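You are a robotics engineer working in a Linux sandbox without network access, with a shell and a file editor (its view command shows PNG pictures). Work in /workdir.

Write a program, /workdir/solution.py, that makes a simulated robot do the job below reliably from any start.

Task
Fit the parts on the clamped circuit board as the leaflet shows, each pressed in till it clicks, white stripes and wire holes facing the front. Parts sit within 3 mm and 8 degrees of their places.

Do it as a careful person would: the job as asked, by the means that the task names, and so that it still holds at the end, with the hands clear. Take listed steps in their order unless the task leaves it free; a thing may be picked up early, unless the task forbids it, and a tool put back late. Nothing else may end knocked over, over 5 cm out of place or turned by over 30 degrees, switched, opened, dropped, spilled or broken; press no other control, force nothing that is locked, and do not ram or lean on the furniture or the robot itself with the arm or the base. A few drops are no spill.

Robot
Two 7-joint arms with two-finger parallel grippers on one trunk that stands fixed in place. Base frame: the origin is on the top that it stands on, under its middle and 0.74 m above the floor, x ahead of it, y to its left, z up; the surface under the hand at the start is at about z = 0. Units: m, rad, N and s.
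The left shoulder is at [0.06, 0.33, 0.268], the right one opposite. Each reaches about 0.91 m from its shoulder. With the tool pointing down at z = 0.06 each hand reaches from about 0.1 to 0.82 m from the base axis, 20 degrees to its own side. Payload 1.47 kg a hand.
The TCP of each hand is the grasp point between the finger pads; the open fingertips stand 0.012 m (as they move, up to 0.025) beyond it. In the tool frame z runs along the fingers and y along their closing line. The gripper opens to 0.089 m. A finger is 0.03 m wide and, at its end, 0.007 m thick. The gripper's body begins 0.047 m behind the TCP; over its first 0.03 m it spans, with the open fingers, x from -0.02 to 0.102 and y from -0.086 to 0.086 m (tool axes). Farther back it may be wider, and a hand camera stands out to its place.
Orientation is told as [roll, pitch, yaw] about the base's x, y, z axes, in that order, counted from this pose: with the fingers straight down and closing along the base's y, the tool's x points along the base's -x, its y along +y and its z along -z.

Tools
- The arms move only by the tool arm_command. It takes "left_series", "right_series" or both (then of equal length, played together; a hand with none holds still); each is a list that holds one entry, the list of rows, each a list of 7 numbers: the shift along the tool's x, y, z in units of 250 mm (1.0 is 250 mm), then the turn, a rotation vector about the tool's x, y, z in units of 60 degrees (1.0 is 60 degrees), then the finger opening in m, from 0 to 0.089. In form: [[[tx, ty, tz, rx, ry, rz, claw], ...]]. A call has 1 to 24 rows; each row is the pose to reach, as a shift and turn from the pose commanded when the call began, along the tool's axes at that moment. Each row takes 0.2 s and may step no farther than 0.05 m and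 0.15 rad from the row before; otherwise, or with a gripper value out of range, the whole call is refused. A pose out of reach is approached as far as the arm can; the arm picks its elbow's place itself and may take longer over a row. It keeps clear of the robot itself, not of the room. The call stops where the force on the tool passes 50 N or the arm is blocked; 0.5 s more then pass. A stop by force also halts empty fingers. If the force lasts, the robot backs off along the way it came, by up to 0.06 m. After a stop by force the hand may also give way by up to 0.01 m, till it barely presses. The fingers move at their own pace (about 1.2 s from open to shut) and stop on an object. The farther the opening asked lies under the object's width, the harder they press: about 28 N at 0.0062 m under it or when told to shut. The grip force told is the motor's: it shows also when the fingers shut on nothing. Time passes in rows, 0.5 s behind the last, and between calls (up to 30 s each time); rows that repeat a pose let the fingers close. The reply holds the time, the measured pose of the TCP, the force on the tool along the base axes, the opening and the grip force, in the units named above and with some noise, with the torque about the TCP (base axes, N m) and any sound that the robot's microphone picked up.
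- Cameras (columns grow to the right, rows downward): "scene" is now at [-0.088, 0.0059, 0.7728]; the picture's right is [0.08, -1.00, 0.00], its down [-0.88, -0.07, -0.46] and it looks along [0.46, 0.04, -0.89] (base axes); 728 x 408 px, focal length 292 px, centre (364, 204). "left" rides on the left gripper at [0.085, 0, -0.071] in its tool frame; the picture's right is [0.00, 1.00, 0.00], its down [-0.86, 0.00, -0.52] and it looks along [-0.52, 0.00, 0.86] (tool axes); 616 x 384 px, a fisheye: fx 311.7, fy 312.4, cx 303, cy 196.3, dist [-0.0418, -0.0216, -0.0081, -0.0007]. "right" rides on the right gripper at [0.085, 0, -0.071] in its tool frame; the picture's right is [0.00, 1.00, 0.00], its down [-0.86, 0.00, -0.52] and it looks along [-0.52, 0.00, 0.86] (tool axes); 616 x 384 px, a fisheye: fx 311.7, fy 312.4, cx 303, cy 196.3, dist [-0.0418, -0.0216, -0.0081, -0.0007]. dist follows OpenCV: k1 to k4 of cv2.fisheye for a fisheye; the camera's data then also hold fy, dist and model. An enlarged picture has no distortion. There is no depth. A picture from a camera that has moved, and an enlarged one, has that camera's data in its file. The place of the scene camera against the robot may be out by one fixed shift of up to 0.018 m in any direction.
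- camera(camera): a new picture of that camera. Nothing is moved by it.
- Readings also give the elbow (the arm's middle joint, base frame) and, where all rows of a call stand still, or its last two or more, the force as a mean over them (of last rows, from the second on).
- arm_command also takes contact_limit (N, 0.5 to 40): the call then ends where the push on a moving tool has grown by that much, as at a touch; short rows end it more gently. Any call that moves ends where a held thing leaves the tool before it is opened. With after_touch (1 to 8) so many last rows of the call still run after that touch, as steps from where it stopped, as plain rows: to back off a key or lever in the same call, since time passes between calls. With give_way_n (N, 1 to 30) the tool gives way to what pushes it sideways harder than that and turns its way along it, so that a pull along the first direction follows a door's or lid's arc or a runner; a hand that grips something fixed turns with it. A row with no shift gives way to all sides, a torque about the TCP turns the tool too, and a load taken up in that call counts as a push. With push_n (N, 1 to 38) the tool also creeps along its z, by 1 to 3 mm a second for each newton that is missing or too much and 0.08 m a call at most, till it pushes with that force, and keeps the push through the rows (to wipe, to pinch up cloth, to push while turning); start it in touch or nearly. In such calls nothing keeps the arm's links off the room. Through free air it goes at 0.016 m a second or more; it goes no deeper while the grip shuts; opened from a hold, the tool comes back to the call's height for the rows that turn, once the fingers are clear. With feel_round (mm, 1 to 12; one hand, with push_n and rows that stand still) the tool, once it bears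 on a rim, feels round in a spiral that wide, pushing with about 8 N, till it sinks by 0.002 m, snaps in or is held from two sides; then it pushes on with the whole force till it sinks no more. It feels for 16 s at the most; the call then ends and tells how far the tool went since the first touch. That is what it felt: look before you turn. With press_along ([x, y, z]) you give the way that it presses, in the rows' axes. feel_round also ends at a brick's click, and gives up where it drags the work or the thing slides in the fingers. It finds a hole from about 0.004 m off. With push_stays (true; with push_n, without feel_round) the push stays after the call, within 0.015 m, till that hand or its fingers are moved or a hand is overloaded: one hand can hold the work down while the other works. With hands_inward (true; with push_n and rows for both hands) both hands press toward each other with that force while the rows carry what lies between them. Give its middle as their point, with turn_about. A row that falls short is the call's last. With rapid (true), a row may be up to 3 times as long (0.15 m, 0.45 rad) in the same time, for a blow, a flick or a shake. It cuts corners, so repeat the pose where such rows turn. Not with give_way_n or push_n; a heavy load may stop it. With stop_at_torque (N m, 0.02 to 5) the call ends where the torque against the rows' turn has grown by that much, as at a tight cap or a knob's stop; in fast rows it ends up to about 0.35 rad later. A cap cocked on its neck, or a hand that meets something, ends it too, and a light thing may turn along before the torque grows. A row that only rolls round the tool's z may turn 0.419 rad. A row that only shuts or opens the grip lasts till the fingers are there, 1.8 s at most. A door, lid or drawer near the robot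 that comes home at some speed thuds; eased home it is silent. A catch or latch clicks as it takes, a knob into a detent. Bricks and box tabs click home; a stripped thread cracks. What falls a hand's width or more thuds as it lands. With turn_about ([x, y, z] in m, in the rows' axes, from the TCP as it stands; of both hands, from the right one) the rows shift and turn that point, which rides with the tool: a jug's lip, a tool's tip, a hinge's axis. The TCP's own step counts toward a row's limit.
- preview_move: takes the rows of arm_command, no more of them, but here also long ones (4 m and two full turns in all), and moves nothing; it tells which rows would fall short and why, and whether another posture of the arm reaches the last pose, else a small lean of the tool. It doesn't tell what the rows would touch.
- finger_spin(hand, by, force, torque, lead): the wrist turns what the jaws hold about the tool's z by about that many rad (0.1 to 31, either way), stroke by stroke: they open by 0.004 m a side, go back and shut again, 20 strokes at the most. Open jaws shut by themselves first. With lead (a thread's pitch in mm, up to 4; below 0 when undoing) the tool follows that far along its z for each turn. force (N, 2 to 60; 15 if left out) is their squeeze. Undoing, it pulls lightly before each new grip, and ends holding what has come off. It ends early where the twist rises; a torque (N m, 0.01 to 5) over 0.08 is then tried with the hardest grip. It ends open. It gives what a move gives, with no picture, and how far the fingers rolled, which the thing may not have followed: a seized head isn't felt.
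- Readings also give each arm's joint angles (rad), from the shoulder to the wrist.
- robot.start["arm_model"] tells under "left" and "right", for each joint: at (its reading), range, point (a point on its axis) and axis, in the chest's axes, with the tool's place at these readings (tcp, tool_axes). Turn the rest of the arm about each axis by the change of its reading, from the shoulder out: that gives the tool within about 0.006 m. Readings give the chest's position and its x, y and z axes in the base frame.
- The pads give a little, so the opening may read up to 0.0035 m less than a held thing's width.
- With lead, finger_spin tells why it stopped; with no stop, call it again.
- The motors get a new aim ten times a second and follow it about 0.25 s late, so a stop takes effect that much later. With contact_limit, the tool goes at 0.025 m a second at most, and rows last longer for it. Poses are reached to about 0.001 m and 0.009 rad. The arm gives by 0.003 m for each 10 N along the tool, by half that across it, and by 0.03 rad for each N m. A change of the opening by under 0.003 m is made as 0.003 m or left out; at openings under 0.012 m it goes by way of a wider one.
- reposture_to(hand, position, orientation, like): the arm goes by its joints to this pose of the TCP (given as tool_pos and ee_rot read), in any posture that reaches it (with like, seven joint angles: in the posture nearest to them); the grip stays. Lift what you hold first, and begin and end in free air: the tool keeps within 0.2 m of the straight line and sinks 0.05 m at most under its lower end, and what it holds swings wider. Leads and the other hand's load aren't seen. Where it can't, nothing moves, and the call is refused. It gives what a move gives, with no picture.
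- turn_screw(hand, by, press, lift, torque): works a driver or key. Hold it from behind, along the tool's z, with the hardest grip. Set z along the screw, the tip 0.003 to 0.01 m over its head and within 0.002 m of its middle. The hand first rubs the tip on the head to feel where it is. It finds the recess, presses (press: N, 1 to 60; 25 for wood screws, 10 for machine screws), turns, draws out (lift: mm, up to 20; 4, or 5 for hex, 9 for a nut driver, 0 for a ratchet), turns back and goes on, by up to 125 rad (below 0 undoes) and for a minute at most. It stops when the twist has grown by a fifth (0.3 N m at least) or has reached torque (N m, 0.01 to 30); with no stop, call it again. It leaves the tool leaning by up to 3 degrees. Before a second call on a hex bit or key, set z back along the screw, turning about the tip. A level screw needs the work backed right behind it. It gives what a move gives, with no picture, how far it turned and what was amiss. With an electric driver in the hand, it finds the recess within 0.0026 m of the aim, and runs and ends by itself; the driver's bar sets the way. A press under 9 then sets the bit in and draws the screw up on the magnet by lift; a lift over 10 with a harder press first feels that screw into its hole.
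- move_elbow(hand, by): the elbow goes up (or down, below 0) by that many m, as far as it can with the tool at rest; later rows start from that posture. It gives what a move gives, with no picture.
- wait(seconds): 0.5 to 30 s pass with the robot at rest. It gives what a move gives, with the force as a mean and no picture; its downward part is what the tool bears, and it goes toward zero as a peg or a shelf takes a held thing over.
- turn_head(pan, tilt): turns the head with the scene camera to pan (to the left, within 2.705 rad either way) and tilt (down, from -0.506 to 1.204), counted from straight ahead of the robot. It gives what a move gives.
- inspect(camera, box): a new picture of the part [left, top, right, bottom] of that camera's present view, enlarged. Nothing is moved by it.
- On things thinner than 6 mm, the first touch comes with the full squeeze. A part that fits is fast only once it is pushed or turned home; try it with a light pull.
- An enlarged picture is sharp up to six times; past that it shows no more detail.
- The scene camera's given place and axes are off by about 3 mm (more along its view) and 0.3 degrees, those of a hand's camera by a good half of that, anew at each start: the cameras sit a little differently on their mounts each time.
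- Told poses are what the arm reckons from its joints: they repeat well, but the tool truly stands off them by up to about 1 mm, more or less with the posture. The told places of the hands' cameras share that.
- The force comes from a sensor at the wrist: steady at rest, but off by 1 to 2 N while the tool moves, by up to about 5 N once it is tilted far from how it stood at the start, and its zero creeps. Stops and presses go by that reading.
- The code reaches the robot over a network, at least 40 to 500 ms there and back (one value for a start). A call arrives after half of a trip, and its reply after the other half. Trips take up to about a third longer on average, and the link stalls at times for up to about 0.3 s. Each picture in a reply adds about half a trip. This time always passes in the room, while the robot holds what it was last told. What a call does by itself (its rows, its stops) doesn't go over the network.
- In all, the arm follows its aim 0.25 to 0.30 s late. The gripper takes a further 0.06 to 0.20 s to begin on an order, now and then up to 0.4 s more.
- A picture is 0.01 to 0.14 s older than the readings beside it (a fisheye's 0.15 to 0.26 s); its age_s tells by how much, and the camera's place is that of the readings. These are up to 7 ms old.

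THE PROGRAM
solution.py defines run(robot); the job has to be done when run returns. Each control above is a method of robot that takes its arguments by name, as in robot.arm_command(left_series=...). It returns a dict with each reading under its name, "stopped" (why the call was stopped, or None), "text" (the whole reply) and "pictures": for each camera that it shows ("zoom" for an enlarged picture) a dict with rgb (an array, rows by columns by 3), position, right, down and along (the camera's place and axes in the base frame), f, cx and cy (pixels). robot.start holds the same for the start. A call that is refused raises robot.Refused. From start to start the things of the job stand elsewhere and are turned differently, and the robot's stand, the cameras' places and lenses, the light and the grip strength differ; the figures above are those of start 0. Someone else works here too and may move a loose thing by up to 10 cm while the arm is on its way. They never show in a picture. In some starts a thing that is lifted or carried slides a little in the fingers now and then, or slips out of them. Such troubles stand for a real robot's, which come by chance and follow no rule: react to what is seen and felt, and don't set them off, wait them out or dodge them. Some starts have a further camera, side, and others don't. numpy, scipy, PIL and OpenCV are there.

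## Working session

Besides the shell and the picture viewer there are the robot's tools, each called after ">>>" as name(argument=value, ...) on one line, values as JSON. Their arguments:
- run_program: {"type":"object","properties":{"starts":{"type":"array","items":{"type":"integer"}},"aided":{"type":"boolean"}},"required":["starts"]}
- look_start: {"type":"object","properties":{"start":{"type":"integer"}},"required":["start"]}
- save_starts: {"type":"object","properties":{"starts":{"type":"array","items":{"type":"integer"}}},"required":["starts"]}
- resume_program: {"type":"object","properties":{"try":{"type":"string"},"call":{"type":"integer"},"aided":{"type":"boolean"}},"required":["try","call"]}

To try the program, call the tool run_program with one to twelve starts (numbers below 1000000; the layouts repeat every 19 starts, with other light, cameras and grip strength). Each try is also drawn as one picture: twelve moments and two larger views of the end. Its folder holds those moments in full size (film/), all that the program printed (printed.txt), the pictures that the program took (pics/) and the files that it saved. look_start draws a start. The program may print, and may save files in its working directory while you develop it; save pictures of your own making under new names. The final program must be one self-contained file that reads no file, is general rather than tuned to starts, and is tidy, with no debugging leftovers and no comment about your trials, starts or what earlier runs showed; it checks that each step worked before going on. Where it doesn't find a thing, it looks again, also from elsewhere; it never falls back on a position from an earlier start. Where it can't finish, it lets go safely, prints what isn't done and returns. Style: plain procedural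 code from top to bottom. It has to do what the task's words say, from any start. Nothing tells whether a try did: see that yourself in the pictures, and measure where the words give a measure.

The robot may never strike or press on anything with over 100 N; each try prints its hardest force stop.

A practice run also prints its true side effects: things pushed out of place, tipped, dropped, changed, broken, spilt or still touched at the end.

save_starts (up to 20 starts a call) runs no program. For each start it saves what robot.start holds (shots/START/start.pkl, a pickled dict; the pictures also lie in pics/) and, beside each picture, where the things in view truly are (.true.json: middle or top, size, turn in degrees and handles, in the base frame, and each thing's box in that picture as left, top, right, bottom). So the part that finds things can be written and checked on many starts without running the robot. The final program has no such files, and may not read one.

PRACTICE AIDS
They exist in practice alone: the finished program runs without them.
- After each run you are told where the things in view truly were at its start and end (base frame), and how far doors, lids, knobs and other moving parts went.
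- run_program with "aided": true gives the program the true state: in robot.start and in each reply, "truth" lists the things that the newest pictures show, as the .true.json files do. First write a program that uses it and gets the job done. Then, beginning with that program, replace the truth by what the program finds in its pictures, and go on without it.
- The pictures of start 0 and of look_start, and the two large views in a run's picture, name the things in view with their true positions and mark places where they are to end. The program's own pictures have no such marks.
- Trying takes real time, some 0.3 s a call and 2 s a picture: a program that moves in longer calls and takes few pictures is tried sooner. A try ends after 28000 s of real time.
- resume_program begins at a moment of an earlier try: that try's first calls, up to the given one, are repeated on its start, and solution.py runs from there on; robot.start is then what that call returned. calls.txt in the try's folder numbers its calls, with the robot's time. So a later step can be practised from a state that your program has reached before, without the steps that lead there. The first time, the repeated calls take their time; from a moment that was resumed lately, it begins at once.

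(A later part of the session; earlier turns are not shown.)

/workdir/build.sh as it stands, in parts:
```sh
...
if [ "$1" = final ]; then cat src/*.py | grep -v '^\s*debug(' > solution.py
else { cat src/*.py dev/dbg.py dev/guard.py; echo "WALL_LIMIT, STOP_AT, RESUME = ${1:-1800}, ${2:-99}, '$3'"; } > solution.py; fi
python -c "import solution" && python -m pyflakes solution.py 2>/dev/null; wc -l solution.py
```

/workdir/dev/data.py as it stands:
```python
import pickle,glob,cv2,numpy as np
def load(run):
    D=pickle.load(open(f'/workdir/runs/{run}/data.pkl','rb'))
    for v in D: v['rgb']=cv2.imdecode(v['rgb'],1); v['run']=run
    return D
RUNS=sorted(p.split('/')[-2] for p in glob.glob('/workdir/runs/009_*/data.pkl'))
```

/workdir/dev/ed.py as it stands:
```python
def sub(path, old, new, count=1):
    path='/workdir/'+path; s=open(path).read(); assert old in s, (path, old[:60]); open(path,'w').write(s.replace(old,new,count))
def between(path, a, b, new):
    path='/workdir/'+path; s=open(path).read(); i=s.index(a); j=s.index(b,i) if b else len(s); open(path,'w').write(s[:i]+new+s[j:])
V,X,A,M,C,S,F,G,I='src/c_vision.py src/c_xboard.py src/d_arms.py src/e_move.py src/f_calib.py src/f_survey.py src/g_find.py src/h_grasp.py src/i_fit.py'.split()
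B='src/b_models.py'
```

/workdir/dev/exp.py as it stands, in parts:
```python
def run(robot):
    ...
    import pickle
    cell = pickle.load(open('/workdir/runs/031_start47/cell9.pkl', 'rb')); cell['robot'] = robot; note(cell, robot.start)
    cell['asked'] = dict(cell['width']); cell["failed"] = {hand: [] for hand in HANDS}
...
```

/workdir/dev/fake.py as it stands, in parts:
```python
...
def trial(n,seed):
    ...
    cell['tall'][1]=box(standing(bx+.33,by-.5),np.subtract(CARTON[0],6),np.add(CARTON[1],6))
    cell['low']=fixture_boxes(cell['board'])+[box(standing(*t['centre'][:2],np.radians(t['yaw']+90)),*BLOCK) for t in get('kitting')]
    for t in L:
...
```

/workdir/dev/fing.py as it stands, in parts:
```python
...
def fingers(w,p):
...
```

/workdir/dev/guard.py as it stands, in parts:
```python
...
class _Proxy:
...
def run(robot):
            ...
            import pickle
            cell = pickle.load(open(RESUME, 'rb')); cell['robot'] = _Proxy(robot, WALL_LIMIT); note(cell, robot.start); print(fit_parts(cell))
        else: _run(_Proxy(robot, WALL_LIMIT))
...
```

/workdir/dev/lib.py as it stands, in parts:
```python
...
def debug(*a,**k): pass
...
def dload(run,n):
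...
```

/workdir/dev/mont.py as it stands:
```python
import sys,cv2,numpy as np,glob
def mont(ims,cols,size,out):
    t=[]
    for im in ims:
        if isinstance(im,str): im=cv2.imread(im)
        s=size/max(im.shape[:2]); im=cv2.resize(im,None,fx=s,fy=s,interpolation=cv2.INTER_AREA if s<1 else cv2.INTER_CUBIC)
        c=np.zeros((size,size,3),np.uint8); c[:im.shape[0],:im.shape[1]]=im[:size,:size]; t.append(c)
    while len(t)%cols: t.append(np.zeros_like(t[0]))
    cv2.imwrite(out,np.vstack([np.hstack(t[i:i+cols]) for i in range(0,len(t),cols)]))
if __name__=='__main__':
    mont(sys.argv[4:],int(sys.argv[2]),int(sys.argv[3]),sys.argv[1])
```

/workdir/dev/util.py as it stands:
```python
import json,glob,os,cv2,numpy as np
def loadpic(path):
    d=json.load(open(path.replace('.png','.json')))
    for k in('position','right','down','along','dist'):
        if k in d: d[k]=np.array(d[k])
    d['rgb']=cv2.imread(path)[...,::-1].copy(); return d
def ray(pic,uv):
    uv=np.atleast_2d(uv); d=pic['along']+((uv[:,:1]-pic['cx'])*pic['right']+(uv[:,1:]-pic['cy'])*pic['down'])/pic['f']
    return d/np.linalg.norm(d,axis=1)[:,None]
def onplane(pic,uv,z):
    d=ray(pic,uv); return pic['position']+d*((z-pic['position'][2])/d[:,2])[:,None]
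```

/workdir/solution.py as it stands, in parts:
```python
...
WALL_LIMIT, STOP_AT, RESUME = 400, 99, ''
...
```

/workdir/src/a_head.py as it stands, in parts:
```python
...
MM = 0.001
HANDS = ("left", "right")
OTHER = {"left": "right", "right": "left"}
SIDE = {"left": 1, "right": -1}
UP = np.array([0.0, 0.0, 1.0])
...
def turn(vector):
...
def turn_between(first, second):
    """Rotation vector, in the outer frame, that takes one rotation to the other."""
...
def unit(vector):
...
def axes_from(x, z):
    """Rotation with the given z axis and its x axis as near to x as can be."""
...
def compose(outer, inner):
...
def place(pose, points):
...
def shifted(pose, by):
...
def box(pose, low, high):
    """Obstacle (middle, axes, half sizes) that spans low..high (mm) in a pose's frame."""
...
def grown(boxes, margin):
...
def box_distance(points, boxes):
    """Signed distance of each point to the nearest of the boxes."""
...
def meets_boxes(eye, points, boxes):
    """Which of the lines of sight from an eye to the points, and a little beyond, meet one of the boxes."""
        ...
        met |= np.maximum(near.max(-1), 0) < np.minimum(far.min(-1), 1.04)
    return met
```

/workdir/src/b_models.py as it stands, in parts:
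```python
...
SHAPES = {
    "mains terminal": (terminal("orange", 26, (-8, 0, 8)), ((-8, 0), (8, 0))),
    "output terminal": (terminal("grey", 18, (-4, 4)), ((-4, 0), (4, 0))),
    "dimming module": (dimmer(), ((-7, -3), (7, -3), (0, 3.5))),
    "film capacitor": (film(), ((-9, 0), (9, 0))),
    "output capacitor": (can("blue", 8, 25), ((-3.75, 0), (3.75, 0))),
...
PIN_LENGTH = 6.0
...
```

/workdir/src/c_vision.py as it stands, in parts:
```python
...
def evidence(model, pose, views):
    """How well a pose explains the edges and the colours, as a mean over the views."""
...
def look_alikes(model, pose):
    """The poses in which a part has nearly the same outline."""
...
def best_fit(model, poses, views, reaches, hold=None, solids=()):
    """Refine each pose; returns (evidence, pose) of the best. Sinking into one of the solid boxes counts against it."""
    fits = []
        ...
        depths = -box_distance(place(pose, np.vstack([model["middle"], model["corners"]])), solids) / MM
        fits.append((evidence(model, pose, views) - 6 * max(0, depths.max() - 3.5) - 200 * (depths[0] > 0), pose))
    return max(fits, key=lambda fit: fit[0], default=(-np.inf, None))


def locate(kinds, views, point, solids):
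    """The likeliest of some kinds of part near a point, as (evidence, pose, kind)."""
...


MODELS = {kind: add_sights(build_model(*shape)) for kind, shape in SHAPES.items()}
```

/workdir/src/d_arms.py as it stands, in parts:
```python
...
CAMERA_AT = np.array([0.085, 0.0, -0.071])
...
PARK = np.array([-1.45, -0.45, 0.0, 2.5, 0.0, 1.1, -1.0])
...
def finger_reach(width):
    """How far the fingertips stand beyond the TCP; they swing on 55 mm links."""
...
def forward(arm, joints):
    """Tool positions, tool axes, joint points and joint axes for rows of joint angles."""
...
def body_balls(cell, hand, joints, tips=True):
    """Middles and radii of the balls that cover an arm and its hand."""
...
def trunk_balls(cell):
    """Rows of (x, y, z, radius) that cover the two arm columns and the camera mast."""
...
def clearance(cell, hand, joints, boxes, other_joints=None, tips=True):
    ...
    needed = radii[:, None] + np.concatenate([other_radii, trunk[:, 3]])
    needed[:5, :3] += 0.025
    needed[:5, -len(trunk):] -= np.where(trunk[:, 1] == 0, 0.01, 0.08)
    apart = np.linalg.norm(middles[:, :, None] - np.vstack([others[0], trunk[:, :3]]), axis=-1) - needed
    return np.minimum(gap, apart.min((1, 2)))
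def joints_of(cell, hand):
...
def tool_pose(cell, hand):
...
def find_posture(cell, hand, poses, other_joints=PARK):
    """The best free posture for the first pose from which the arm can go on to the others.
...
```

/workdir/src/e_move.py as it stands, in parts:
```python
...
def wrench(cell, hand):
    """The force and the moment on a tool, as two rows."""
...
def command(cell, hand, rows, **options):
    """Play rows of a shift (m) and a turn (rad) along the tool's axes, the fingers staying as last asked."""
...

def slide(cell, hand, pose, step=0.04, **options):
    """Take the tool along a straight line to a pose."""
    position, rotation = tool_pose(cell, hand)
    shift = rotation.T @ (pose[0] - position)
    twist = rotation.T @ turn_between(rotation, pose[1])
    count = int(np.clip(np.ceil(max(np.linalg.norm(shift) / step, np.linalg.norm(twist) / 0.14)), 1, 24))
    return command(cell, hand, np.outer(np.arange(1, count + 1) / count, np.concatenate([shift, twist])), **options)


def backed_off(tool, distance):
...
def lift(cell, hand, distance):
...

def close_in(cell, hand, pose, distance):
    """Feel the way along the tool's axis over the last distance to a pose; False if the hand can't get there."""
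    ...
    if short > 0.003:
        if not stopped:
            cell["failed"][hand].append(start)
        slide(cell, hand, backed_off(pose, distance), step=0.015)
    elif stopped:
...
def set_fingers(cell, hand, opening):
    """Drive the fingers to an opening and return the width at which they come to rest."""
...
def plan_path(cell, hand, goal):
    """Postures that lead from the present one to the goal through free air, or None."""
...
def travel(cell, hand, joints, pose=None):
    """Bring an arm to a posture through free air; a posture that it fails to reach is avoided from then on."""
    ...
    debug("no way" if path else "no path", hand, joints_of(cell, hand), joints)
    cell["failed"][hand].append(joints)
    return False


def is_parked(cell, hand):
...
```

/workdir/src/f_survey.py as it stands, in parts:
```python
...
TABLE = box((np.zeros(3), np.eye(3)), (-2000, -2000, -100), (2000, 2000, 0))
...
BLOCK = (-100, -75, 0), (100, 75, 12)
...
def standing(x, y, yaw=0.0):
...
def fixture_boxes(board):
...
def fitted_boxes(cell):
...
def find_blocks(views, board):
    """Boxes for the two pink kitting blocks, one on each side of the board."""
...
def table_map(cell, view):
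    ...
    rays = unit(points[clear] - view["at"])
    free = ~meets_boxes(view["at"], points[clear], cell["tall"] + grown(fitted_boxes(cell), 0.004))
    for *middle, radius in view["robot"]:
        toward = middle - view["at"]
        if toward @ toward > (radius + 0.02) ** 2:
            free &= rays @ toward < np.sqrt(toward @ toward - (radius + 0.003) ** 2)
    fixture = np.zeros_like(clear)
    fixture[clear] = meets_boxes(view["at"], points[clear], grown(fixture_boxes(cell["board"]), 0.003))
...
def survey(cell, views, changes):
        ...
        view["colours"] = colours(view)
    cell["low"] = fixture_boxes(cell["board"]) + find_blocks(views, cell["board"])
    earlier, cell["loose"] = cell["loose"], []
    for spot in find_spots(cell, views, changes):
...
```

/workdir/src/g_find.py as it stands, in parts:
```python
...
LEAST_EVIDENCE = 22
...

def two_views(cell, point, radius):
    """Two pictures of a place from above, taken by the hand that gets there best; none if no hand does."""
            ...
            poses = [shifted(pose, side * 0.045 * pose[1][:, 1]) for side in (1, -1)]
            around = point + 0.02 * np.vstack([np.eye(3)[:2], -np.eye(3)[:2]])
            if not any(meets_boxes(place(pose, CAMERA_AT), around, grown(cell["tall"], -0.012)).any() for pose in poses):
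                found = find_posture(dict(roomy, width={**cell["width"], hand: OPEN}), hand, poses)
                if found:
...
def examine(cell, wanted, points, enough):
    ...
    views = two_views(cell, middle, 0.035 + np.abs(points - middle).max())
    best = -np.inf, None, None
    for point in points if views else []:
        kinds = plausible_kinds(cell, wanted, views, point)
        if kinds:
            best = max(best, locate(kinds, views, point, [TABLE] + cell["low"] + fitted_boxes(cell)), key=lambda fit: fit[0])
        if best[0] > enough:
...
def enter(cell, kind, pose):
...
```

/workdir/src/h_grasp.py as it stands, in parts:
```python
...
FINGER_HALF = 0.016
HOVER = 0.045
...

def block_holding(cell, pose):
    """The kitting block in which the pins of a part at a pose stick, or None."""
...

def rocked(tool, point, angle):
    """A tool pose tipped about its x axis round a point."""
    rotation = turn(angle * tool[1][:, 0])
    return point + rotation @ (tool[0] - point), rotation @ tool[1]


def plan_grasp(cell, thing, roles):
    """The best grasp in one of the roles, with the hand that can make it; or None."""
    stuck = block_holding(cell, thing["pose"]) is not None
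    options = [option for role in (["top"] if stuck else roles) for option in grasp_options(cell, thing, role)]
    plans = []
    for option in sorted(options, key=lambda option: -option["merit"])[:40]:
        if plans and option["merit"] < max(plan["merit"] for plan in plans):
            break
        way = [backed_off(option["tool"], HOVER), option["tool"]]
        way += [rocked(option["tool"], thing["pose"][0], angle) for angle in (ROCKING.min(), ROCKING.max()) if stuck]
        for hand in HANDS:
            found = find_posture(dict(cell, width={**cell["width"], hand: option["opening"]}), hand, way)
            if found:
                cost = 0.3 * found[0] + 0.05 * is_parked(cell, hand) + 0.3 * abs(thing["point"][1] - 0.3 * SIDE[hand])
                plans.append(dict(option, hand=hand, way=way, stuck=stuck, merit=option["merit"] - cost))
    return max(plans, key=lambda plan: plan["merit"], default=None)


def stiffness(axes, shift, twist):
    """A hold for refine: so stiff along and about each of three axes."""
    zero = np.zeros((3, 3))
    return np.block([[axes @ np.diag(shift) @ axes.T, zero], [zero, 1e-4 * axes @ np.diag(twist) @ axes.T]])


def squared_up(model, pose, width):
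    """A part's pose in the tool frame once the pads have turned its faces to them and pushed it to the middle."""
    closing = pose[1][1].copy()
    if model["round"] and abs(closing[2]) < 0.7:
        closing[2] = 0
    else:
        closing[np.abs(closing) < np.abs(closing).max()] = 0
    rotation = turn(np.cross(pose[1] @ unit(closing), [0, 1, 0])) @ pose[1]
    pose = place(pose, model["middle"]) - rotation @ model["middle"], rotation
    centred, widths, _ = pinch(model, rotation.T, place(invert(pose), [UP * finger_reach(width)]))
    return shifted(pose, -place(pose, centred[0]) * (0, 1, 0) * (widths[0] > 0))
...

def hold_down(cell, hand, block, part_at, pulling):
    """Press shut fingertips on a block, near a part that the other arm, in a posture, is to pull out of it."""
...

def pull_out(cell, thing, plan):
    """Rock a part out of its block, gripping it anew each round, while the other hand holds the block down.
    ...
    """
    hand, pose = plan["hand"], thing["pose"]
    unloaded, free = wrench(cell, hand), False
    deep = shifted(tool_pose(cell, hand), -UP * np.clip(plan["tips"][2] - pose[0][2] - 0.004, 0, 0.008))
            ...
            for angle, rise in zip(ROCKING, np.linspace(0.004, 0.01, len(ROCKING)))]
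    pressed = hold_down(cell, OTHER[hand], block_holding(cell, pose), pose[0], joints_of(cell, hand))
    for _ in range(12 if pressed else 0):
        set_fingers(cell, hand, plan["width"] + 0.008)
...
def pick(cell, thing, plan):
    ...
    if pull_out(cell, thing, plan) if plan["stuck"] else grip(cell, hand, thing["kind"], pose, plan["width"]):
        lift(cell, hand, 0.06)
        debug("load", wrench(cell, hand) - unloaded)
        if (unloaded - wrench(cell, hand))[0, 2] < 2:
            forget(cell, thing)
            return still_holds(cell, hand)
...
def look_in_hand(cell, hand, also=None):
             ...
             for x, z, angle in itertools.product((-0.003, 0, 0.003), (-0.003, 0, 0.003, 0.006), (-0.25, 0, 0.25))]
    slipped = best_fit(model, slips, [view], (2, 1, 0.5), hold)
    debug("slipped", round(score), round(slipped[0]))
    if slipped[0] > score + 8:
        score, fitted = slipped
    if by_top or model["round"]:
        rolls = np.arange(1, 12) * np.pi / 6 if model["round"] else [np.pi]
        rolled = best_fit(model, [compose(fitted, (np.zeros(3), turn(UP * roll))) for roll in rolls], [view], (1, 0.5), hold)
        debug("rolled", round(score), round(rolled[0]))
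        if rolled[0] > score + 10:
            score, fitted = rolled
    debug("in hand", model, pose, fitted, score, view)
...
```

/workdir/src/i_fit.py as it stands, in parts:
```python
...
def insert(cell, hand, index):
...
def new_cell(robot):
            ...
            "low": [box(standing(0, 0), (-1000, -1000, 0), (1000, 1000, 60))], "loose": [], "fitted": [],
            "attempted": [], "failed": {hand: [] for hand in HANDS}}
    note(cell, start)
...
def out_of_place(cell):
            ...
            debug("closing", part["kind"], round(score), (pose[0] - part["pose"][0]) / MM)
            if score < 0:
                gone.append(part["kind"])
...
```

View /workdir/pics/m.png

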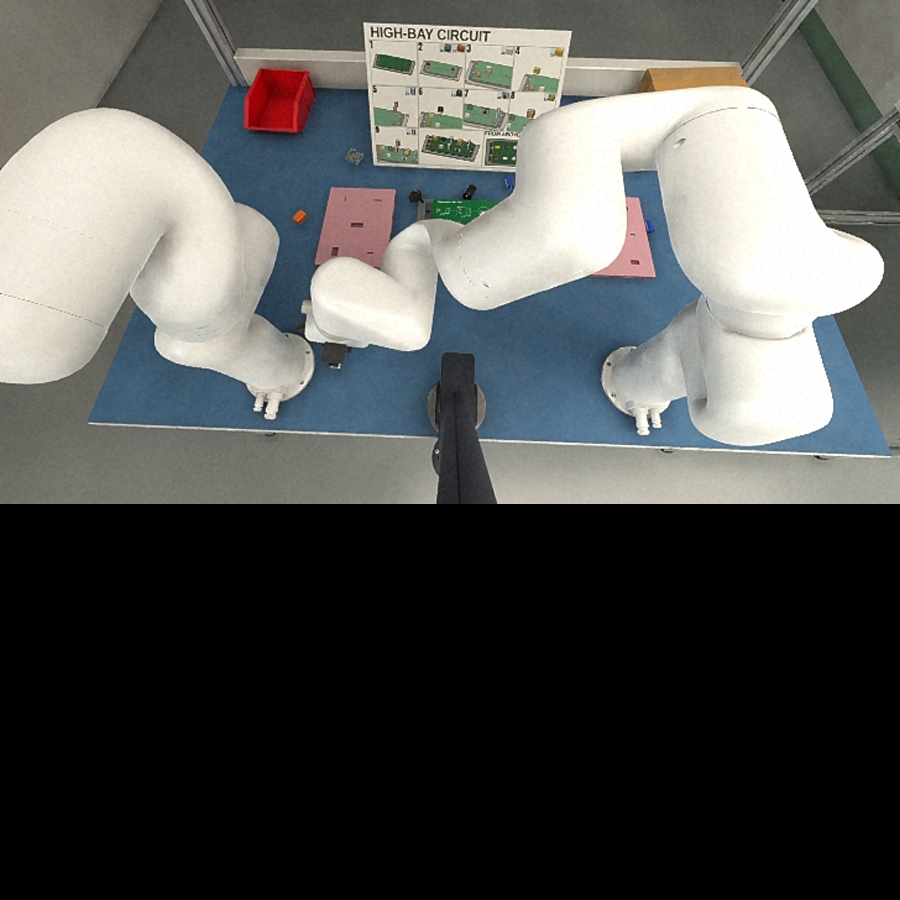

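```bash
cd /workdir && for s in 38 39 40 43 49; do ./lg 031_start$s | grep "refused\|no path\|no way" | cut -c1-150 | head -7; done
```

```text
530 refused right [ 1.119 0.487 0.14 1.85 0.353 0.606 -1.133] [ 1.044 0.215 0.152 2.083 0.399 0.665 -1.202]
531 refused right [ 1.119 0.487 0.14 1.85 0.353 0.606 -1.133] [ 1.082 0.351 0.146 1.967 0.376 0.635 -1.167]
532 refused right [ 1.119 0.487 0.14 1.85 0.353 0.606 -1.133] [ 1.1 0.419 0.143 1.908 0.364 0.621 -1.15 ]
532 no way right [ 1.119 0.487 0.14 1.85 0.353 0.606 -1.133] [ 0.699 0.756 0.63 1.62 -0.23 0.805 -2.717]
543 refused right [ 1.155 0.304 0.136 2.028 -0.182 0.644 -2.623] [ 1.271 0.583 0.06 1.751 -0.184 0.643 -2.58 ]
545 refused right [ 1.18 0.445 0.134 1.887 -0.215 0.649 -2.581] [ 1.271 0.583 0.06 1.751 -0.184 0.643 -2.58 ]
546 refused right [ 1.18 0.445 0.134 1.887 -0.215 0.649 -2.581] [ 1.225 0.514 0.097 1.819 -0.2 0.646 -2.581]
103 refused left [ 1.262 0.456 0.075 1.82 0.37 0.988 -2.037] [ 1.391 0.378 0.025 2.006 0.199 0.891 -2.344]
104 refused left [ 1.262 0.456 0.075 1.82 0.37 0.988 -2.037] [ 1.327 0.417 0.05 1.913 0.285 0.939 -2.191]
106 refused left [ 1.272 0.436 0.087 1.866 0.318 0.962 -2.107] [ 1.327 0.417 0.05 1.913 0.285 0.939 -2.191]
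106 no way left [ 1.272 0.436 0.087 1.866 0.318 0.962 -2.107] [ 1.391 0.378 0.025 2.006 0.199 0.891 -2.344]
120 refused left [-0.033 -0.098 0.016 2.169 0.079 1.138 -1.648] [ 1.386 0.375 0.034 2.01 0.192 0.885 -2.339]
122 refused left [ 0.602 0.138 0.099 2.091 0.124 1.011 -1.988] [ 1.386 0.375 0.034 2.01 0.192 0.885 -2.339]
124 refused left [ 0.981 0.255 0.08 2.051 0.15 0.949 -2.155] [ 1.386 0.375 0.034 2.01 0.192 0.885 -2.339]
148 refused right [ 0.239 -0.665 -1.208 2.677 -0.709 1.11 -2.717] [0.434 0.239 0.001 2.482 1.173 1.352 1.599]
150 no way right [ 0.471 -0.133 -0.169 2.555 0.354 1.124 0.988] [0.434 0.239 0.001 2.482 1.173 1.352 1.599]
208 refused right [ 2.103 -1.115 -1.805 2.562 0.077 0.766 2.395] [ 0.675 -0.179 -0.013 2.566 -0.01 0.749 -2.475]
209 refused right [ 2.103 -1.115 -1.805 2.562 0.077 0.766 2.395] [ 1.389 -0.647 -0.909 2.564 0.034 0.757 -0.04 ]
177 refused right [ 0.915 -0.745 -1.18 2.719 -0.784 1.155 -2.754] [ 0.533 0.127 -0.01 2.648 1.263 1.304 1.559]
262 no path left [ 0.899 0.372 0.649 2.224 -0.627 0.298 -2.709] [ 1.174 1.198 0.059 0.711 -0.262 0.888 -2.611]
41 refused right [ 1.279 -0.066 0.068 2.431 0.272 0.67 0.15 ] [ 1.387 0.365 0.01 2.05 -0.005 0.725 1.538]
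43 refused right [1.295 0.152 0.079 2.239 0.119 0.696 0.859] [ 1.387 0.365 0.01 2.05 -0.005 0.725 1.538]
45 refused right [1.34 0.262 0.044 2.14 0.059 0.716 1.192] [ 1.387 0.365 0.01 2.05 -0.005 0.725 1.538]
45 no way right [1.34 0.262 0.044 2.14 0.059 0.716 1.192] [ 1.387 0.365 0.01 2.05 -0.005 0.725 1.538]
55 refused right [ 1.253 -0.049 0.089 2.417 0.286 0.682 0.127] [ 1.391 0.374 0.009 2.032 -0.016 0.747 1.552]
57 refused right [1.276 0.166 0.096 2.22 0.117 0.717 0.853] [ 1.391 0.374 0.009 2.032 -0.016 0.747 1.552]
59 refused right [1.328 0.272 0.058 2.122 0.047 0.735 1.203] [ 1.391 0.374 0.009 2.032 -0.016 0.747 1.552]
```

```bash
cd /workdir/dev && export OMP_NUM_THREADS=1 && cat > t1.py <<'EOF'
from lib import *
import re
cell = pickle.load(open('/workdir/runs/031_start47/cell9.pkl', 'rb')); cell["failed"] = {hand: [] for hand in HANDS}
for f in sorted(glob.glob('/workdir/runs/031*/log.txt'))+sorted(glob.glob('/workdir/runs/016*/log.txt')):
    T=open(f.replace('log','trace')).read().splitlines()
    for l in open(f):
        if ' no way ' in l:
            hand=l.split()[3]; a,b=[np.array(x.split(),float) for x in re.findall(r'\[(.*?)\]',l)]
            cell['width'][hand]=.05
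            out=[]
            for q in (a,b):
                m,r=body_balls(cell,hand,q,False); o,ro=body_balls(cell,OTHER[hand],PARK); t=trunk_balls(cell)
                O=np.vstack([o[0],t[:,:3]]); RO=np.concatenate([ro,t[:,3]])
                d=np.linalg.norm(m[0][:,None]-O,axis=-1)-r[:,None]-RO; d[:3]=1
                i,j=np.unravel_index(d.argmin(),d.shape); out.append(f"p{forward(cell['arm'][hand],q)[0][0].round(2)} ball{i} vs {j if j<len(ro) else O[j].round(2)} {d[i,j]*1000:.0f}")
            print(f[14:25],l.split()[0],hand[0],' -> '.join(out))
EOF
python t1.py
```

```text
031_start38 532 r p[0.22 0.26 0.1 ] ball8 vs 0 14 -> p[0.24 0.27 0.07] ball16 vs 0 75
031_start38 546 r p[0.23 0.24 0.1 ] ball14 vs 1 31 -> p[0.22 0.27 0.07] ball13 vs 0 4
031_start39 106 l p[ 0.12 -0.2   0.09] ball11 vs 0 13 -> p[ 0.11 -0.16  0.07] ball14 vs 1 8
031_start39 124 l p[ 0.27 -0.1   0.11] ball3 vs [-0.05  0.    0.55] 137 -> p[ 0.11 -0.16  0.07] ball14 vs 1 7
031_start39 507 r p[0.23 0.03 0.13] ball4 vs [-0.05  0.    0.5 ] 166 -> p[ 0.25 -0.01  0.11] ball4 vs [ 0.06 -0.33  0.23] 158
031_start40 150 r p[ 0.31 -0.18  0.11] ball4 vs [ 0.06 -0.33  0.23] 158 -> p[ 0.25 -0.01  0.11] ball4 vs [ 0.06 -0.33  0.23] 158
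031_start41 60 l p[0.19 0.05 0.1 ] ball21 vs [-0.03  0.    0.15] 159 -> p[0.25 0.04 0.12] ball8 vs [-0.03  0.    0.2 ] 117
031_start49 45 r p[0.14 0.16 0.09] ball14 vs 1 35 -> p[0.15 0.18 0.07] ball14 vs 1 11
031_start49 59 r p[0.14 0.16 0.09] ball14 vs 1 31 -> p[0.15 0.18 0.07] ball14 vs 1 6Traceback (most recent call last):
  File "/workdir/dev/t1.py", line 12, in <module>
    m,r=body_balls(cell,hand,q,False); o,ro=body_balls(cell,OTHER[hand],PARK); t=trunk_balls(cell)
        ~~~~~~~~~~^^^^^^^^^^^^^^^^^^^
  File "/workdir/src/d_arms.py", line 83, in body_balls
    position, rotation, points, _ = forward(cell["arm"][hand], joints)
                                            ~~~~~~~~~~~^^^^^^
KeyError: '[-0.113'
```

```bash
cd /workdir && ./lg 031_start40 | sed -n '/^1[34][0-9] /,/^17[0-9] /p' | cut -c1-190 | head -20; sed -n '143,156p' runs/031_start40/trace.txt | cut -c1-150; ./lg 031_start39 | grep -B5 -A3 "^507 no way" | cut -c1-190;  sed -n '499,509p' runs/031_start39/trace.txt | cut -c1-150
```

```text
138 examine d014 dimming module [ 0.22 -0.56 0.012] -> dimming module 90 [ 0.223 -0.563 0.007] tilt 91
138 plan dimming module {'merit': (1.643), 'tips': ([ 0.211, -0.551, 0.005]), 'width': (0.022), 'opening': (0.036), 'role': 'foot', 'hand': 'right', 'stuck': False}
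142 last look d015 right 101.0 [ 1. -0.5 0. ] [-0. -0. -0.1]
144 close in None [-0. -0.3 0.1]
145 grip right dimming module 0.022 0.022 27.9
146 load [[ 0.1 -0.1 -0.1 ]
 [ 0.01 0.02 0. ]]
148 refused right [ 0.239 -0.665 -1.208 2.677 -0.709 1.11 -2.717] [0.434 0.239 0.001 2.482 1.173 1.352 1.599]
150 swing right [ 0.248 -0.014 0.107] [0.434 0.239 0.001 2.482 1.173 1.352 1.599] 283.4 stopped (right hand): the held thing left the tool; the commanded pose is now the measured one
150 no way right [ 0.471 -0.133 -0.169 2.555 0.354 1.124 0.988] [0.434 0.239 0.001 2.482 1.173 1.352 1.599]
150 LOST right dimming module [ 0.305 -0.18 0.111]
176 map d016 
143 w267 t269.6 arm_command r1x[-1.0, 0.3, 9.7, -0.0, -0.2, -0.0, 36.0] | r p[220.7, -561.1, 63.5] F[0.2, 0.2, -0.4] w35.3 g0.1 
144 w268 t271.8 arm_command r7x[0.0, 0.3, 35.0, 0.2, 0.2, 0.1, 36.0] contact_limit=5 | r p[215.8, -555.8, 29.2] F[0.4, -0.2, -0.5] w35.3 g0.0 
145 w270 t273.4 arm_command r1x[0.0, 0.0, 0.0, 0.0, 0.0, 0.0, 0.0] | r p[215.8, -555.9, 29.3] F[0.2, -0.1, -0.3] w22.0 g27.9 
146 w271 t275.3 arm_command r5x[12.4, -0.3, -58.7, 0.0, 0.0, 0.0, 0.0] | r p[215.5, -555.5, 89.5] F[0.0, 0.0, -0.6] w22.0 g27.7 
147 w272 t276.9 arm_command l1x[0.0, 0.0, 0.0, 0.0, 0.0, 0.0, 36.0] | l p[100.4, 660.6, 217.8] F[-0.2, 0.4, -0.2] w36.0 g0.0 
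148 reposture_to REFUSED it found no way there; nothing moved
149 w276 t280.7 reposture_to | r p[311.4, -327.7, 121.6] F[0.5, -0.3, -0.6] w22.0 g27.6 
150 w278 t283.4 reposture_to | r p[305.1, -180.1, 110.8] F[-1.6, 0.8, -1.3] w0.0 g20.2 STOP stopped (right hand): the held thing left the tool; the co
151 w280 t286.8 reposture_to | r p[100.5, -660.8, 217.6] F[0.1, 0.1, -0.9] w0.0 g20.1 
152 w281 t288.1 wait seconds=0.5 | l p[100.4, 660.5, 217.9] F[-0.5, 0.4, -0.3] w36.0 g0.1 | r p[100.9, -660.9, 217.6] F[0.1, -0.1, -0.8] w0.0 g20.4 
153 w282 tNone camera camera=scene 
154 w283 tNone inspect camera=scene 
155 w284 t290.9 arm_command l1x[0.0, 0.0, 0.0, 0.0, 0.0, 0.0, 89.0] | l p[100.3, 660.5, 217.8] F[-0.4, 0.5, -0.3] w88.9 g0.1 
156 w285 t293.1 reposture_to | l p[189.9, 583.5, 316.3] F[-0.1, 0.6, -0.6] w88.9 g0.0 
502 close in None [ 0.2 -0.4 0.5]
503 grip right bulk capacitor 0.022 0.021 28.3
504 load [[ 0.2 0.2 -0.3 ]
 [-0.02 0.04 0. ]]
507 swing right [ 0.247 -0.014 0.107] [0.436 0.239 0.001 2.484 1.174 1.352 1.599] 900.7 stopped (right hand): the held thing left the tool; the commanded pose is now the measured one
507 no way right [0.637 0.065 0.305 2.281 0.414 1.075 0.457] [0.436 0.239 0.001 2.484 1.174 1.352 1.599]
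507 LOST right bulk capacitor [0.226 0.027 0.128]
534 map d050 
542 examine d051 bulk capacitor [0.385 0.584 0.012] -> bulk capacitor 107 [0.385 0.586 0.011] tilt 90
499 w771 t886.7 wait seconds=0.5 | l p[100.6, 660.5, 218.5] F[-0.2, -0.8, -0.1] w88.4 g0.1 | r p[266.5, 269.2, 72.0] F[0.1, -0.2, 0.2] w35.9 g0.1 
500 w772 tNone inspect camera=right 
501 w773 t887.9 arm_command r1x[-0.2, 0.4, 10.3, 0.1, -0.1, -0.2, 36.1] | r p[265.6, 270.1, 61.9] F[0.2, -0.4, 0.3] w35.9 g0.1 
502 w774 t890.1 arm_command r8x[0.5, -0.5, 35.2, -0.4, 0.1, 0.3, 36.1] contact_limit=5 | r p[266.2, 268.5, 26.2] F[0.0, -0.3, 0.0] w35.9 g0.0 
503 w775 t891.6 arm_command r1x[0.0, 0.0, 0.0, 0.0, 0.0, 0.0, 0.0] | r p[266.1, 268.5, 26.2] F[-0.2, -0.3, -0.2] w21.5 g28.3 
504 w777 t893.2 arm_command r5x[1.1, 0.1, -60.0, 0.0, 0.0, 0.0, 0.0] | r p[266.3, 268.0, 86.6] F[0.3, 0.0, -0.1] w21.5 g27.7 
505 w778 t894.9 arm_command l1x[0.0, 0.0, 0.0, 0.0, 0.0, 0.0, 36.1] | l p[100.5, 660.4, 218.6] F[-0.1, -0.8, -0.1] w35.5 g0.0 
506 w780 t898.4 reposture_to | r p[237.8, 54.9, 146.5] F[0.0, 0.2, 0.0] w21.5 g28.0 
507 w782 t900.7 reposture_to | r p[225.6, 27.0, 128.1] F[-0.3, -0.1, 0.2] w0.0 g22.1 STOP stopped (right hand): the held thing left the tool; the comm
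508 w784 t903.5 reposture_to | r p[418.1, -387.0, 223.8] F[0.0, 0.2, -0.2] w0.0 g21.5 
509 w785 t906.3 reposture_to | r p[100.4, -661.0, 217.9] F[0.0, 0.0, 0.1] w0.0 g22.0 
```

```bash
cd /workdir && sed -n 100,154p src/b_models.py | grep -n "corners" ; python - <<'EOF'
import sys; sys.path.insert(0,'dev')
from ed import *
# lettering, skew
sub(G,'''    slipped = best_fit(model, slips, [view], (2, 1, 0.5), hold)
    debug("slipped", round(score), round(slipped[0]))
    if slipped[0] > score + 8:
        score, fitted = slipped
''','''    slipped = best_fit(model, slips, [view], (2, 1, 0.5), hold)
    debug("slipped", round(score), round(slipped[0]))
    if slipped[0] > score + 8:
        score, fitted = slipped
    skews = [compose((middle, turn(angle * tool[1][:, axis])), shifted(fitted, -middle)) for axis in (0, 2) for angle in (-0.15, 0.15)]
    skewed = best_fit(model, skews, [view], (2, 1, 0.5), stiffness(tool[1], (1.5, 10, 1.5), (3, 3, 3)))
    debug("skewed", round(score), round(skewed[0]))
    if skewed[0] > score + 15:
        score, fitted = skewed
''')
sub(G,'''        if rolled[0] > score + 10:
''','''        only_lettering_differs = held["kind"] == "film capacitor"
        if rolled[0] > score + (0 if only_lettering_differs else 10):
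''')
sub(I,"if score < 0:","if score < -LEAST_EVIDENCE:")
# margins to the robot's body
sub(A,'''    needed[:5, :3] += 0.025
    needed[:5, -len(trunk):] -= np.where(trunk[:, 1] == 0, 0.01, 0.08)
''','''    needed[:, :3] += 0.025 + cell["shyness"]
    needed[:, -len(trunk):] += cell["shyness"]
    needed[:5, -len(trunk):] -= np.where(trunk[:, 1] == 0, 0.01, 0.08)
''')
sub(M,'''        if not stopped:
            cell["failed"][hand].append(start)
''','''        if not stopped:
            avoid(cell, hand, start)
''')
sub(M,'''    cell["failed"][hand].append(joints)
    return False
''','''    avoid(cell, hand, joints)
    return False
''')
sub(M,'''def close_in(cell''','''def avoid(cell, hand, joints):
    """Shun a posture that the robot would not take, and keep a little farther from its body than before."""
    cell["failed"][hand].append(joints)
    cell["shyness"] = min(cell["shyness"] + 0.005, 0.015)


def close_in(cell''')
sub(I,'''    cell["failed"] = {hand: [] for hand in HANDS}
''','''    cell["failed"], cell["shyness"] = {hand: [] for hand in HANDS}, 0
''')
sub(I,'''"failed": {hand: [] for hand in HANDS}}''','''"failed": {hand: [] for hand in HANDS}, "shyness": 0}''')
# lines of sight
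sub('src/a_head.py','''    return met
''','''    return met


def meets_balls(eye, points, balls):
    """Which of the lines of sight from an eye to the points meet a ball (x, y, z, radius) that isn't close round the eye."""
    rays, met = unit(points - eye), np.zeros(points.shape[:-1], bool)
    for *middle, radius in balls:
        toward = middle - eye
        if toward @ toward > (radius + 0.02) ** 2:
            met |= rays @ toward > np.sqrt(toward @ toward - (radius + 0.003) ** 2)
    return met
''')
sub(S,'''    free = ~meets_boxes(view["at"], points[clear], cell["tall"] + grown(fitted_boxes(cell), 0.004))
    for *middle, radius in view["robot"]:
        toward = middle - view["at"]
        if toward @ toward > (radius + 0.02) ** 2:
            free &= rays @ toward < np.sqrt(toward @ toward - (radius + 0.003) ** 2)
''','''    leaflet, *containers = cell["tall"]
    free = ~meets_boxes(view["at"], points[clear], [leaflet] + grown(containers, 0.012) + grown(fitted_boxes(cell), 0.004))
    free &= ~meets_balls(view["at"], points[clear], view["robot"])
''')
sub(F,'''            around = point + 0.02 * np.vstack([np.eye(3)[:2], -np.eye(3)[:2]])
            if not any(meets_boxes(place(pose, CAMERA_AT), around, grown(cell["tall"], -0.012)).any() for pose in poses):
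''','''            if all(in_sight(cell, place(pose, CAMERA_AT), point) for pose in poses):
''')
sub(F,'''def two_views(''','''def in_sight(cell, eye, point):
    """Whether neither the furniture nor the robot's trunk hides the surroundings of a point."""
    around = point + 0.02 * np.vstack([np.eye(3)[:2], -np.eye(3)[:2]])
    trunk = trunk_balls(cell)
    trunk = trunk[trunk[:, 2] > 0.04]
    return not (meets_boxes(eye, around, grown(cell["tall"], -0.012)) | meets_balls(eye, around, trunk - (0, 0, 0, 0.01))).any()


def two_views(''')
# pins may stick in a block
sub(F,'''    best = -np.inf, None, None
    for point in points if views else []:
''','''    sunk_blocks = [(middle - PIN_LENGTH * MM * UP, axes, half) for middle, axes, half in cell["blocks"]]
    solids = [TABLE] + fixture_boxes(cell["board"]) + sunk_blocks + fitted_boxes(cell)
    best = -np.inf, None, None
    for point in points if views else []:
''')
sub(F,'''locate(kinds, views, point, [TABLE] + cell["low"] + fitted_boxes(cell))''','''locate(kinds, views, point, solids)''')
sub(S,'''    cell["low"] = fixture_boxes(cell["board"]) + find_blocks(views, cell["board"])
''','''    cell["blocks"] = find_blocks(views, cell["board"])
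    cell["low"] = fixture_boxes(cell["board"]) + cell["blocks"]
''')
between(G,'def block_holding(','def rocked(','''def block_holding(cell, thing):
    """The kitting block in which a pin of an upright part sticks, or None."""
    pins = place(thing["pose"], np.array([(x, y, -PIN_LENGTH / 2) for x, y in SHAPES[thing["kind"]][1]]) * MM)
    for block in cell["blocks"]:
        if thing["pose"][1][2, 2] > 0.9 and box_distance(pins, [block]).min() < 1.5 * MM:
            return block
    return None


''')
sub(G,'block_holding(cell, thing["pose"])','block_holding(cell, thing)')
sub(G,'block_holding(cell, pose), pose[0]','block_holding(cell, thing), pose[0]')
sub(G,'''        lift(cell, hand, 0.06)
        debug("load", wrench(cell, hand) - unloaded)
        if (unloaded - wrench(cell, hand))[0, 2] < 2:
''','''        lift(cell, hand, 0.06)
        debug("load", wrench(cell, hand) - unloaded)
        if (unloaded - wrench(cell, hand))[0, 2] < 1.4 or box_distance(thing["point"], cell["blocks"]) > 0.025:
''')
sub('dev/fake.py',"    cell['low']=fixture_boxes(cell['board'])+[box(standing(*t['centre'][:2],np.radians(t['yaw']+90)),*BLOCK) for t in get('kitting')]","    cell['blocks']=[box(standing(*t['centre'][:2],np.radians(t['yaw']+90)),*BLOCK) for t in get('kitting')]; cell['low']=fixture_boxes(cell['board'])+cell['blocks']")
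sub('dev/guard.py',"cell['robot'] = _Proxy(robot, WALL_LIMIT);","cell['robot'] = _Proxy(robot, WALL_LIMIT); cell.setdefault('blocks', cell['low'][5:]);")
EOF
cd dev; export OMP_NUM_THREADS=1; cat > t1.py <<'EOF'
from lib import *
def C(run,n):
    cell = pickle.load(open(f'/workdir/runs/{run}/cell{n}.pkl', 'rb')); cell["failed"] = {hand: [] for hand in HANDS}; cell['shyness']=0; cell.setdefault('blocks',cell['low'][5:]); return cell
cell=C('031_start49',3); d=dload('031_start49',19)
sunk=[(m-.006*UP,a,h) for m,a,h in cell['blocks']]; solids=[TABLE]+fixture_boxes(cell['board'])+sunk
s,p,k=locate(['film capacitor'],d['views'],d['point'],solids); print(s,p[0],p[1][2,2],[round(best_fit(MODELS[k],[q],d['views'],(1.2,.6,.4),None,solids)[0]) for q in look_alikes(MODELS[k],p)])
th=enter(cell,k,p); print(block_holding(cell,th), cell['blocks'][1]); 
pl=plan_grasp(cell,th,('top','foot')); print(pl and {a:b for a,b in pl.items() if a!='way'})
cell=C('031_start47',9); d=dload('031_start47',60); th=enter(cell,d['kind'],d['pose'])
for sh in (0,.005,.015):
  cell['shyness']=sh
  for roles in (('top','foot'),('anyhow',)):
    pl=plan_grasp(cell,th,roles); print(sh,roles,pl and (pl['hand'],pl['tool'][1][:,2],pl['merit']))
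for run,n in (('031_start43',27),('031_start43',28),('031_start42',21),('031_start38',20)):
    d=dload(run,n); v=d['views'][0]; model=MODELS[d['kind']]; fitted=d['pose']; tool=v['tool']; middle=place(fitted,model['middle'])
    skews = [compose((middle, turn(angle * tool[1][:, axis])), shifted(fitted, -middle)) for axis in (0, 2) for angle in (-0.15, 0.15)]
    s,p=best_fit(model, skews, [v], (2, 1, 0.5), stiffness(tool[1], (1.5, 10, 1.5), (3, 3, 3)))
    print(evidence(model,fitted,[v]),s,np.degrees(turn_between(fitted[1],p[1])@tool[1]))
for q in ([-1.45,-.45,0,2.5,0,1.1,-1],[-1.45,-.2,0,2.5,0,.9,-1],[-1.45,-.1,0,2.5,0,1.3,-1]): print(forward(cell['arm']['left'],q)[0],forward(cell['arm']['left'],q)[1][0,:,2])
EOF
python t1.py
```

```text
5:        area = np.linalg.norm(np.cross(corners[1] - corners[0], corners[2] - corners[0])) / 2 / MM ** 2
7:        faces += [(*(share @ corners), *normals[face], patch, PAINTS.index(paint))
16:    corners = np.vstack([points for _, points in solids + spikes]) * MM
19:            "corners": corners[ConvexHull(corners).vertices], "middle": (corners.min(0) + corners.max(0)) / 2,
20:            "low": corners.min(0), "high": corners.max(0), "top": corners[:, 2].max(), "round": len(solids[0][1]) > 24}
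62.69056070201793 [ 0.28  -0.37   0.012] 0.9999378230504153 [63, 58, 6, 6, 55, 55, 14, 14]
(array([ 0.382, -0.444,  0.006]), array([[ 1.  , -0.03,  0.  ],
       [ 0.03,  1.  ,  0.  ],
       [ 0.  ,  0.  ,  1.  ]]), array([0.1  , 0.075, 0.006])) (array([ 0.382, -0.444,  0.006]), array([[ 1.  , -0.03,  0.  ],
       [ 0.03,  1.  ,  0.  ],
       [ 0.  ,  0.  ,  1.  ]]), array([0.1  , 0.075, 0.006]))
None
0 ('top', 'foot') None
0 ('anyhow',) ('right', array([-0.702,  0.023, -0.712]), np.float64(1.5225628788356984))
0.005 ('top', 'foot') None
0.005 ('anyhow',) ('right', array([-0.702,  0.023, -0.712]), np.float64(1.5225628788356984))
0.015 ('top', 'foot') None
0.015 ('anyhow',) ('right', array([-0.702,  0.023, -0.712]), np.float64(1.5225628788356984))
24.56943839143124 71.08811634630506 [ 8.783 -1.666 -0.289]
27.21418501170651 53.9395027006507 [0.163 0.348 8.197]
71.18257906407949 67.60698880707258 [-2.056  0.139 -1.473]
63.28443664976621 61.90219957811728 [-1.256  0.432 -3.221]
[[0.1   0.661 0.218]] [-0.001 -0.008 -1.   ]
[[0.103 0.689 0.145]] [-0.007 -0.058 -0.998]
[[0.089 0.573 0.115]] [-0.064 -0.526 -0.848]
```

```bash
cd /workdir && python - <<'EOF'
import sys; sys.path.insert(0,'dev')
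from ed import *
sub(V,'''    """Refine each pose; returns (evidence, pose) of the best. Sinking into one of the solid boxes counts against it."""''',
'''    """Refine each pose; returns (evidence, pose) of the best. Sinking into a solid box or standing on its head counts against it."""''')
sub(V,'''        fits.append((evidence(model, pose, views) - 6 * max(0, depths.max() - 3.5) - 200 * (depths[0] > 0), pose))
''','''        doubt = 6 * max(0, depths.max() - 3.5) + 200 * (depths[0] > 0) + 6 * (pose[1][2, 2] < -0.9)
        fits.append((evidence(model, pose, views) - doubt, pose))
''')
EOF
cd dev; export OMP_NUM_THREADS=1; cat >> lib.py <<'EOF'
def C(run,n):
    cell = pickle.load(open(f'/workdir/runs/{run}/cell{n}.pkl', 'rb')); cell["failed"] = {hand: [] for hand in HANDS}; cell['shyness']=0; cell.setdefault('blocks',cell['low'][5:]); return cell
EOF
cat > t1.py <<'EOF'
from lib import *
cell=C('031_start49',3); d=dload('031_start49',19)
sunk=[(m-.006*UP,a,h) for m,a,h in cell['blocks']]; solids=[TABLE]+fixture_boxes(cell['board'])+sunk
s,p,k=locate(['film capacitor'],d['views'],d['point'],solids)
th=enter(cell,k,p)
for o in grasp_options(cell,th,'top'):
    print(o['tips'],o['width'],o['tool'][1][:,0])
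    for hand in HANDS:
        c=dict(cell,width={**cell['width'],hand:o['opening']})
        way=[backed_off(o['tool'],HOVER),o['tool']]
        print('  ',hand,[ (lambda f: f and (round(f[0],2),f[1].round(1).tolist()))(find_posture(c,hand,way+[rocked(o['tool'],p[0],a)])) for a in (0,.42,-.42,.28,-.28)])
EOF
python t1.py
```

```text
[ 0.28 -0.37  0.02] 0.026000000000000006 [ 0.684  0.73  -0.003]
   left [None, None, None, None, None]
   right [None, None, None, None, None]
[ 0.28 -0.37  0.02] 0.012000000000000007 [-0.73   0.684 -0.011]
   left [None, None, None, None, None]
   right [None, None, None, None, None]
[ 0.28 -0.37  0.02] 0.026000000000000006 [-0.684 -0.73   0.003]
   left [None, None, None, None, None]
   right [None, None, None, None, None]
[ 0.28 -0.37  0.02] 0.012000000000000007 [ 0.73  -0.684  0.011]
   left [None, None, None, None, None]
   right [None, None, None, None, None]
```

```bash
cd /workdir && python - <<'EOF'
import sys; sys.path.insert(0,'dev')
from ed import *
between(G,'def rocked(','def stiffness(','''def rocked(tool, point, angle):
    """A tool pose tipped round a point toward one of its fingers."""
    rotation = turn(angle * unit(np.cross(tool[1][:, 1], UP)))
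    return point + rotation @ (tool[0] - point), rotation @ tool[1]


def holding_ways(cell, hand, thing, pulling):
    """Postures and poses for pressing shut fingertips on the block that holds a part, clear of the other arm's posture."""
    middle, axes, half = block_holding(cell, thing)
    points = place((middle, axes), list(itertools.product(np.linspace(-0.08, 0.08, 7), np.linspace(-0.055, 0.055, 5), [half[2]])))
    away = np.linalg.norm(points - thing["pose"][0], axis=1)
    usable = (away > 0.055) & (box_distance(points, [other["box"] for other in cell["loose"]]) > 0.025)
    shut = dict(cell, width={**cell["width"], hand: 0})
    for point in points[usable][np.argsort(away[usable])][:12]:
        outward = unit((point - thing["pose"][0]) * (1, 1, 0))
        for aside, lean, roll in itertools.product((0, -0.7, 0.7, -1.4, 1.4, -1.9, 1.9), (0.6, 0.85), (0, np.pi)):
            rotation = axes_from(UP, -UP * np.cos(lean) - turn(UP * aside) @ outward * np.sin(lean)) @ turn(UP * roll)
            tool = backed_off((point + UP * FINGER_HALF * np.sin(lean), rotation), finger_reach(0))
            found = find_posture(shut, hand, [shifted(tool, 0.04 * UP), tool], pulling)
            if found and found[0] < 3:
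                yield found[1], tool


def plan_grasp(cell, thing, roles):
    """The best grasp in one of the roles, with the hand that can make it; or None."""
    stuck = block_holding(cell, thing) is not None
    options = [option for role in roles for option in grasp_options(cell, thing, role)
               if not stuck or abs(option["tool"][1][2, 1]) < 0.1]
    plans = []
    for option in sorted(options, key=lambda option: -option["merit"])[:40]:
        if plans and option["merit"] < max(plan["merit"] for plan in plans):
            break
        way = [backed_off(option["tool"], HOVER), option["tool"]]
        way += [rocked(option["tool"], thing["pose"][0], angle) for angle in (ROCKING.min(), ROCKING.max()) if stuck]
        for hand in HANDS:
            trial = dict(cell, width={**cell["width"], hand: option["opening"]})
            found = find_posture(trial, hand, way)
            if found and (not stuck or any(holding_ways(trial, OTHER[hand], thing, found[1]))):
                cost = 0.3 * found[0] + 0.05 * is_parked(cell, hand) + 0.3 * abs(thing["point"][1] - 0.3 * SIDE[hand])
                plans.append(dict(option, hand=hand, way=way, stuck=stuck, merit=option["merit"] - cost))
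    return max(plans, key=lambda plan: plan["merit"], default=None)


''')
between(G,'def hold_down(','def pull_out(','''def hold_down(cell, hand, thing):
    """Press on the block that holds a part, and keep pressing; True if the hand bears on it."""
    set_fingers(cell, hand, 0)
    for joints, tool in itertools.islice(holding_ways(cell, hand, thing, joints_of(cell, OTHER[hand])), 6):
        if travel(cell, hand, joints, shifted(tool, 0.04 * UP)):
            slide(cell, hand, shifted(tool, 0.003 * UP))
            press(cell, hand, 22, push_stays=True)
            return wrench(cell, hand)[0, 2] > 10
    return False


''')
between(G,'    hand, pose = plan["hand"], thing["pose"]\n    unloaded','    for _ in range(12 if','''    hand, pose, tool = plan["hand"], thing["pose"], tool_pose(cell, plan["hand"])
    unloaded, free = wrench(cell, hand), False
    room = plan["tips"][2] - FINGER_HALF * abs(tool[1][2, 0]) - pose[0][2]
    deep = shifted(tool, -UP * np.clip(room - 0.004, 0, 0.008))
    rows = [row_between(deep, shifted(rocked(deep, pose[0], angle), rise * UP))
            for angle, rise in zip(ROCKING, np.linspace(0.004, 0.01, len(ROCKING)))]
    pressed = hold_down(cell, OTHER[hand], thing)
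''')
sub(M,'''def slide(cell, hand, pose, step=0.04, **options):
    """Take the tool along a straight line to a pose."""
    position, rotation = tool_pose(cell, hand)
    shift = rotation.T @ (pose[0] - position)
    twist = rotation.T @ turn_between(rotation, pose[1])
    count = int(np.clip(np.ceil(max(np.linalg.norm(shift) / step, np.linalg.norm(twist) / 0.14)), 1, 24))
    return command(cell, hand, np.outer(np.arange(1, count + 1) / count, np.concatenate([shift, twist])), **options)
''','''def row_between(tool, pose):
    """The shift and the turn, along a tool's axes, that take it to a pose."""
    return np.concatenate([(pose[0] - tool[0]) @ tool[1], turn_between(tool[1], pose[1]) @ tool[1]])


def slide(cell, hand, pose, step=0.04, **options):
    """Take the tool along a straight line to a pose."""
    row = row_between(tool_pose(cell, hand), pose)
    count = int(np.clip(np.ceil(max(np.linalg.norm(row[:3]) / step, np.linalg.norm(row[3:]) / 0.14)), 1, 24))
    return command(cell, hand, np.outer(np.arange(1, count + 1) / count, row), **options)
''')
EOF
cd dev; export OMP_NUM_THREADS=1; cat > t1.py <<'EOF'
from lib import *
for run,n,dn in (('031_start49',3,19),('030_start26',10,15)):
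    cell=C(run,n); d=dload(run,dn)
    sunk=[(m-.006*UP,a,h) for m,a,h in cell['blocks']]; solids=[TABLE]+fixture_boxes(cell['board'])+sunk
    s,p,k=locate([d['kind']],d['views'],d['point'],solids)
    th=enter(cell,k,p)
    for roles in (('top','foot'),('anyhow',)):
        t=time.time(); pl=plan_grasp(cell,th,roles); print(time.time()-t,pl and (pl['hand'],pl['tool'][1][:,2],pl['tips'],pl['width'],pl['stuck']))
        if pl:
            q=find_posture(cell,pl['hand'],pl['way'][1:])[1]
            for j,tool in itertools.islice(holding_ways(cell,OTHER[pl['hand']],th,q),3): print('    ',j,tool[0],tool[1][:,2], plan_path(dict(cell,width={**cell['width'],OTHER[pl['hand']]:0},reading={**cell['reading'],pl['hand']+'_joint angles':q,OTHER[pl['hand']]+'_joint angles':PARK}),OTHER[pl['hand']],j) is not None)
EOF
python t1.py
```

```text
0.1679074764251709 None
13.05418610572815 ('right', array([-0.274,  0.253, -0.928]), array([ 0.264, -0.356,  0.019]), np.float64(0.012000000000000007), True)Traceback (most recent call last):
  File "/workdir/dev/t1.py", line 10, in <module>
    q=find_posture(cell,pl['hand'],pl['way'][1:])[1]
      ~~~~~~~~~~~~~~~~~~~~~~~~~~~~~~~~~~~~~~~~~~~^^^
TypeError: 'NoneType' object is not subscriptable
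```

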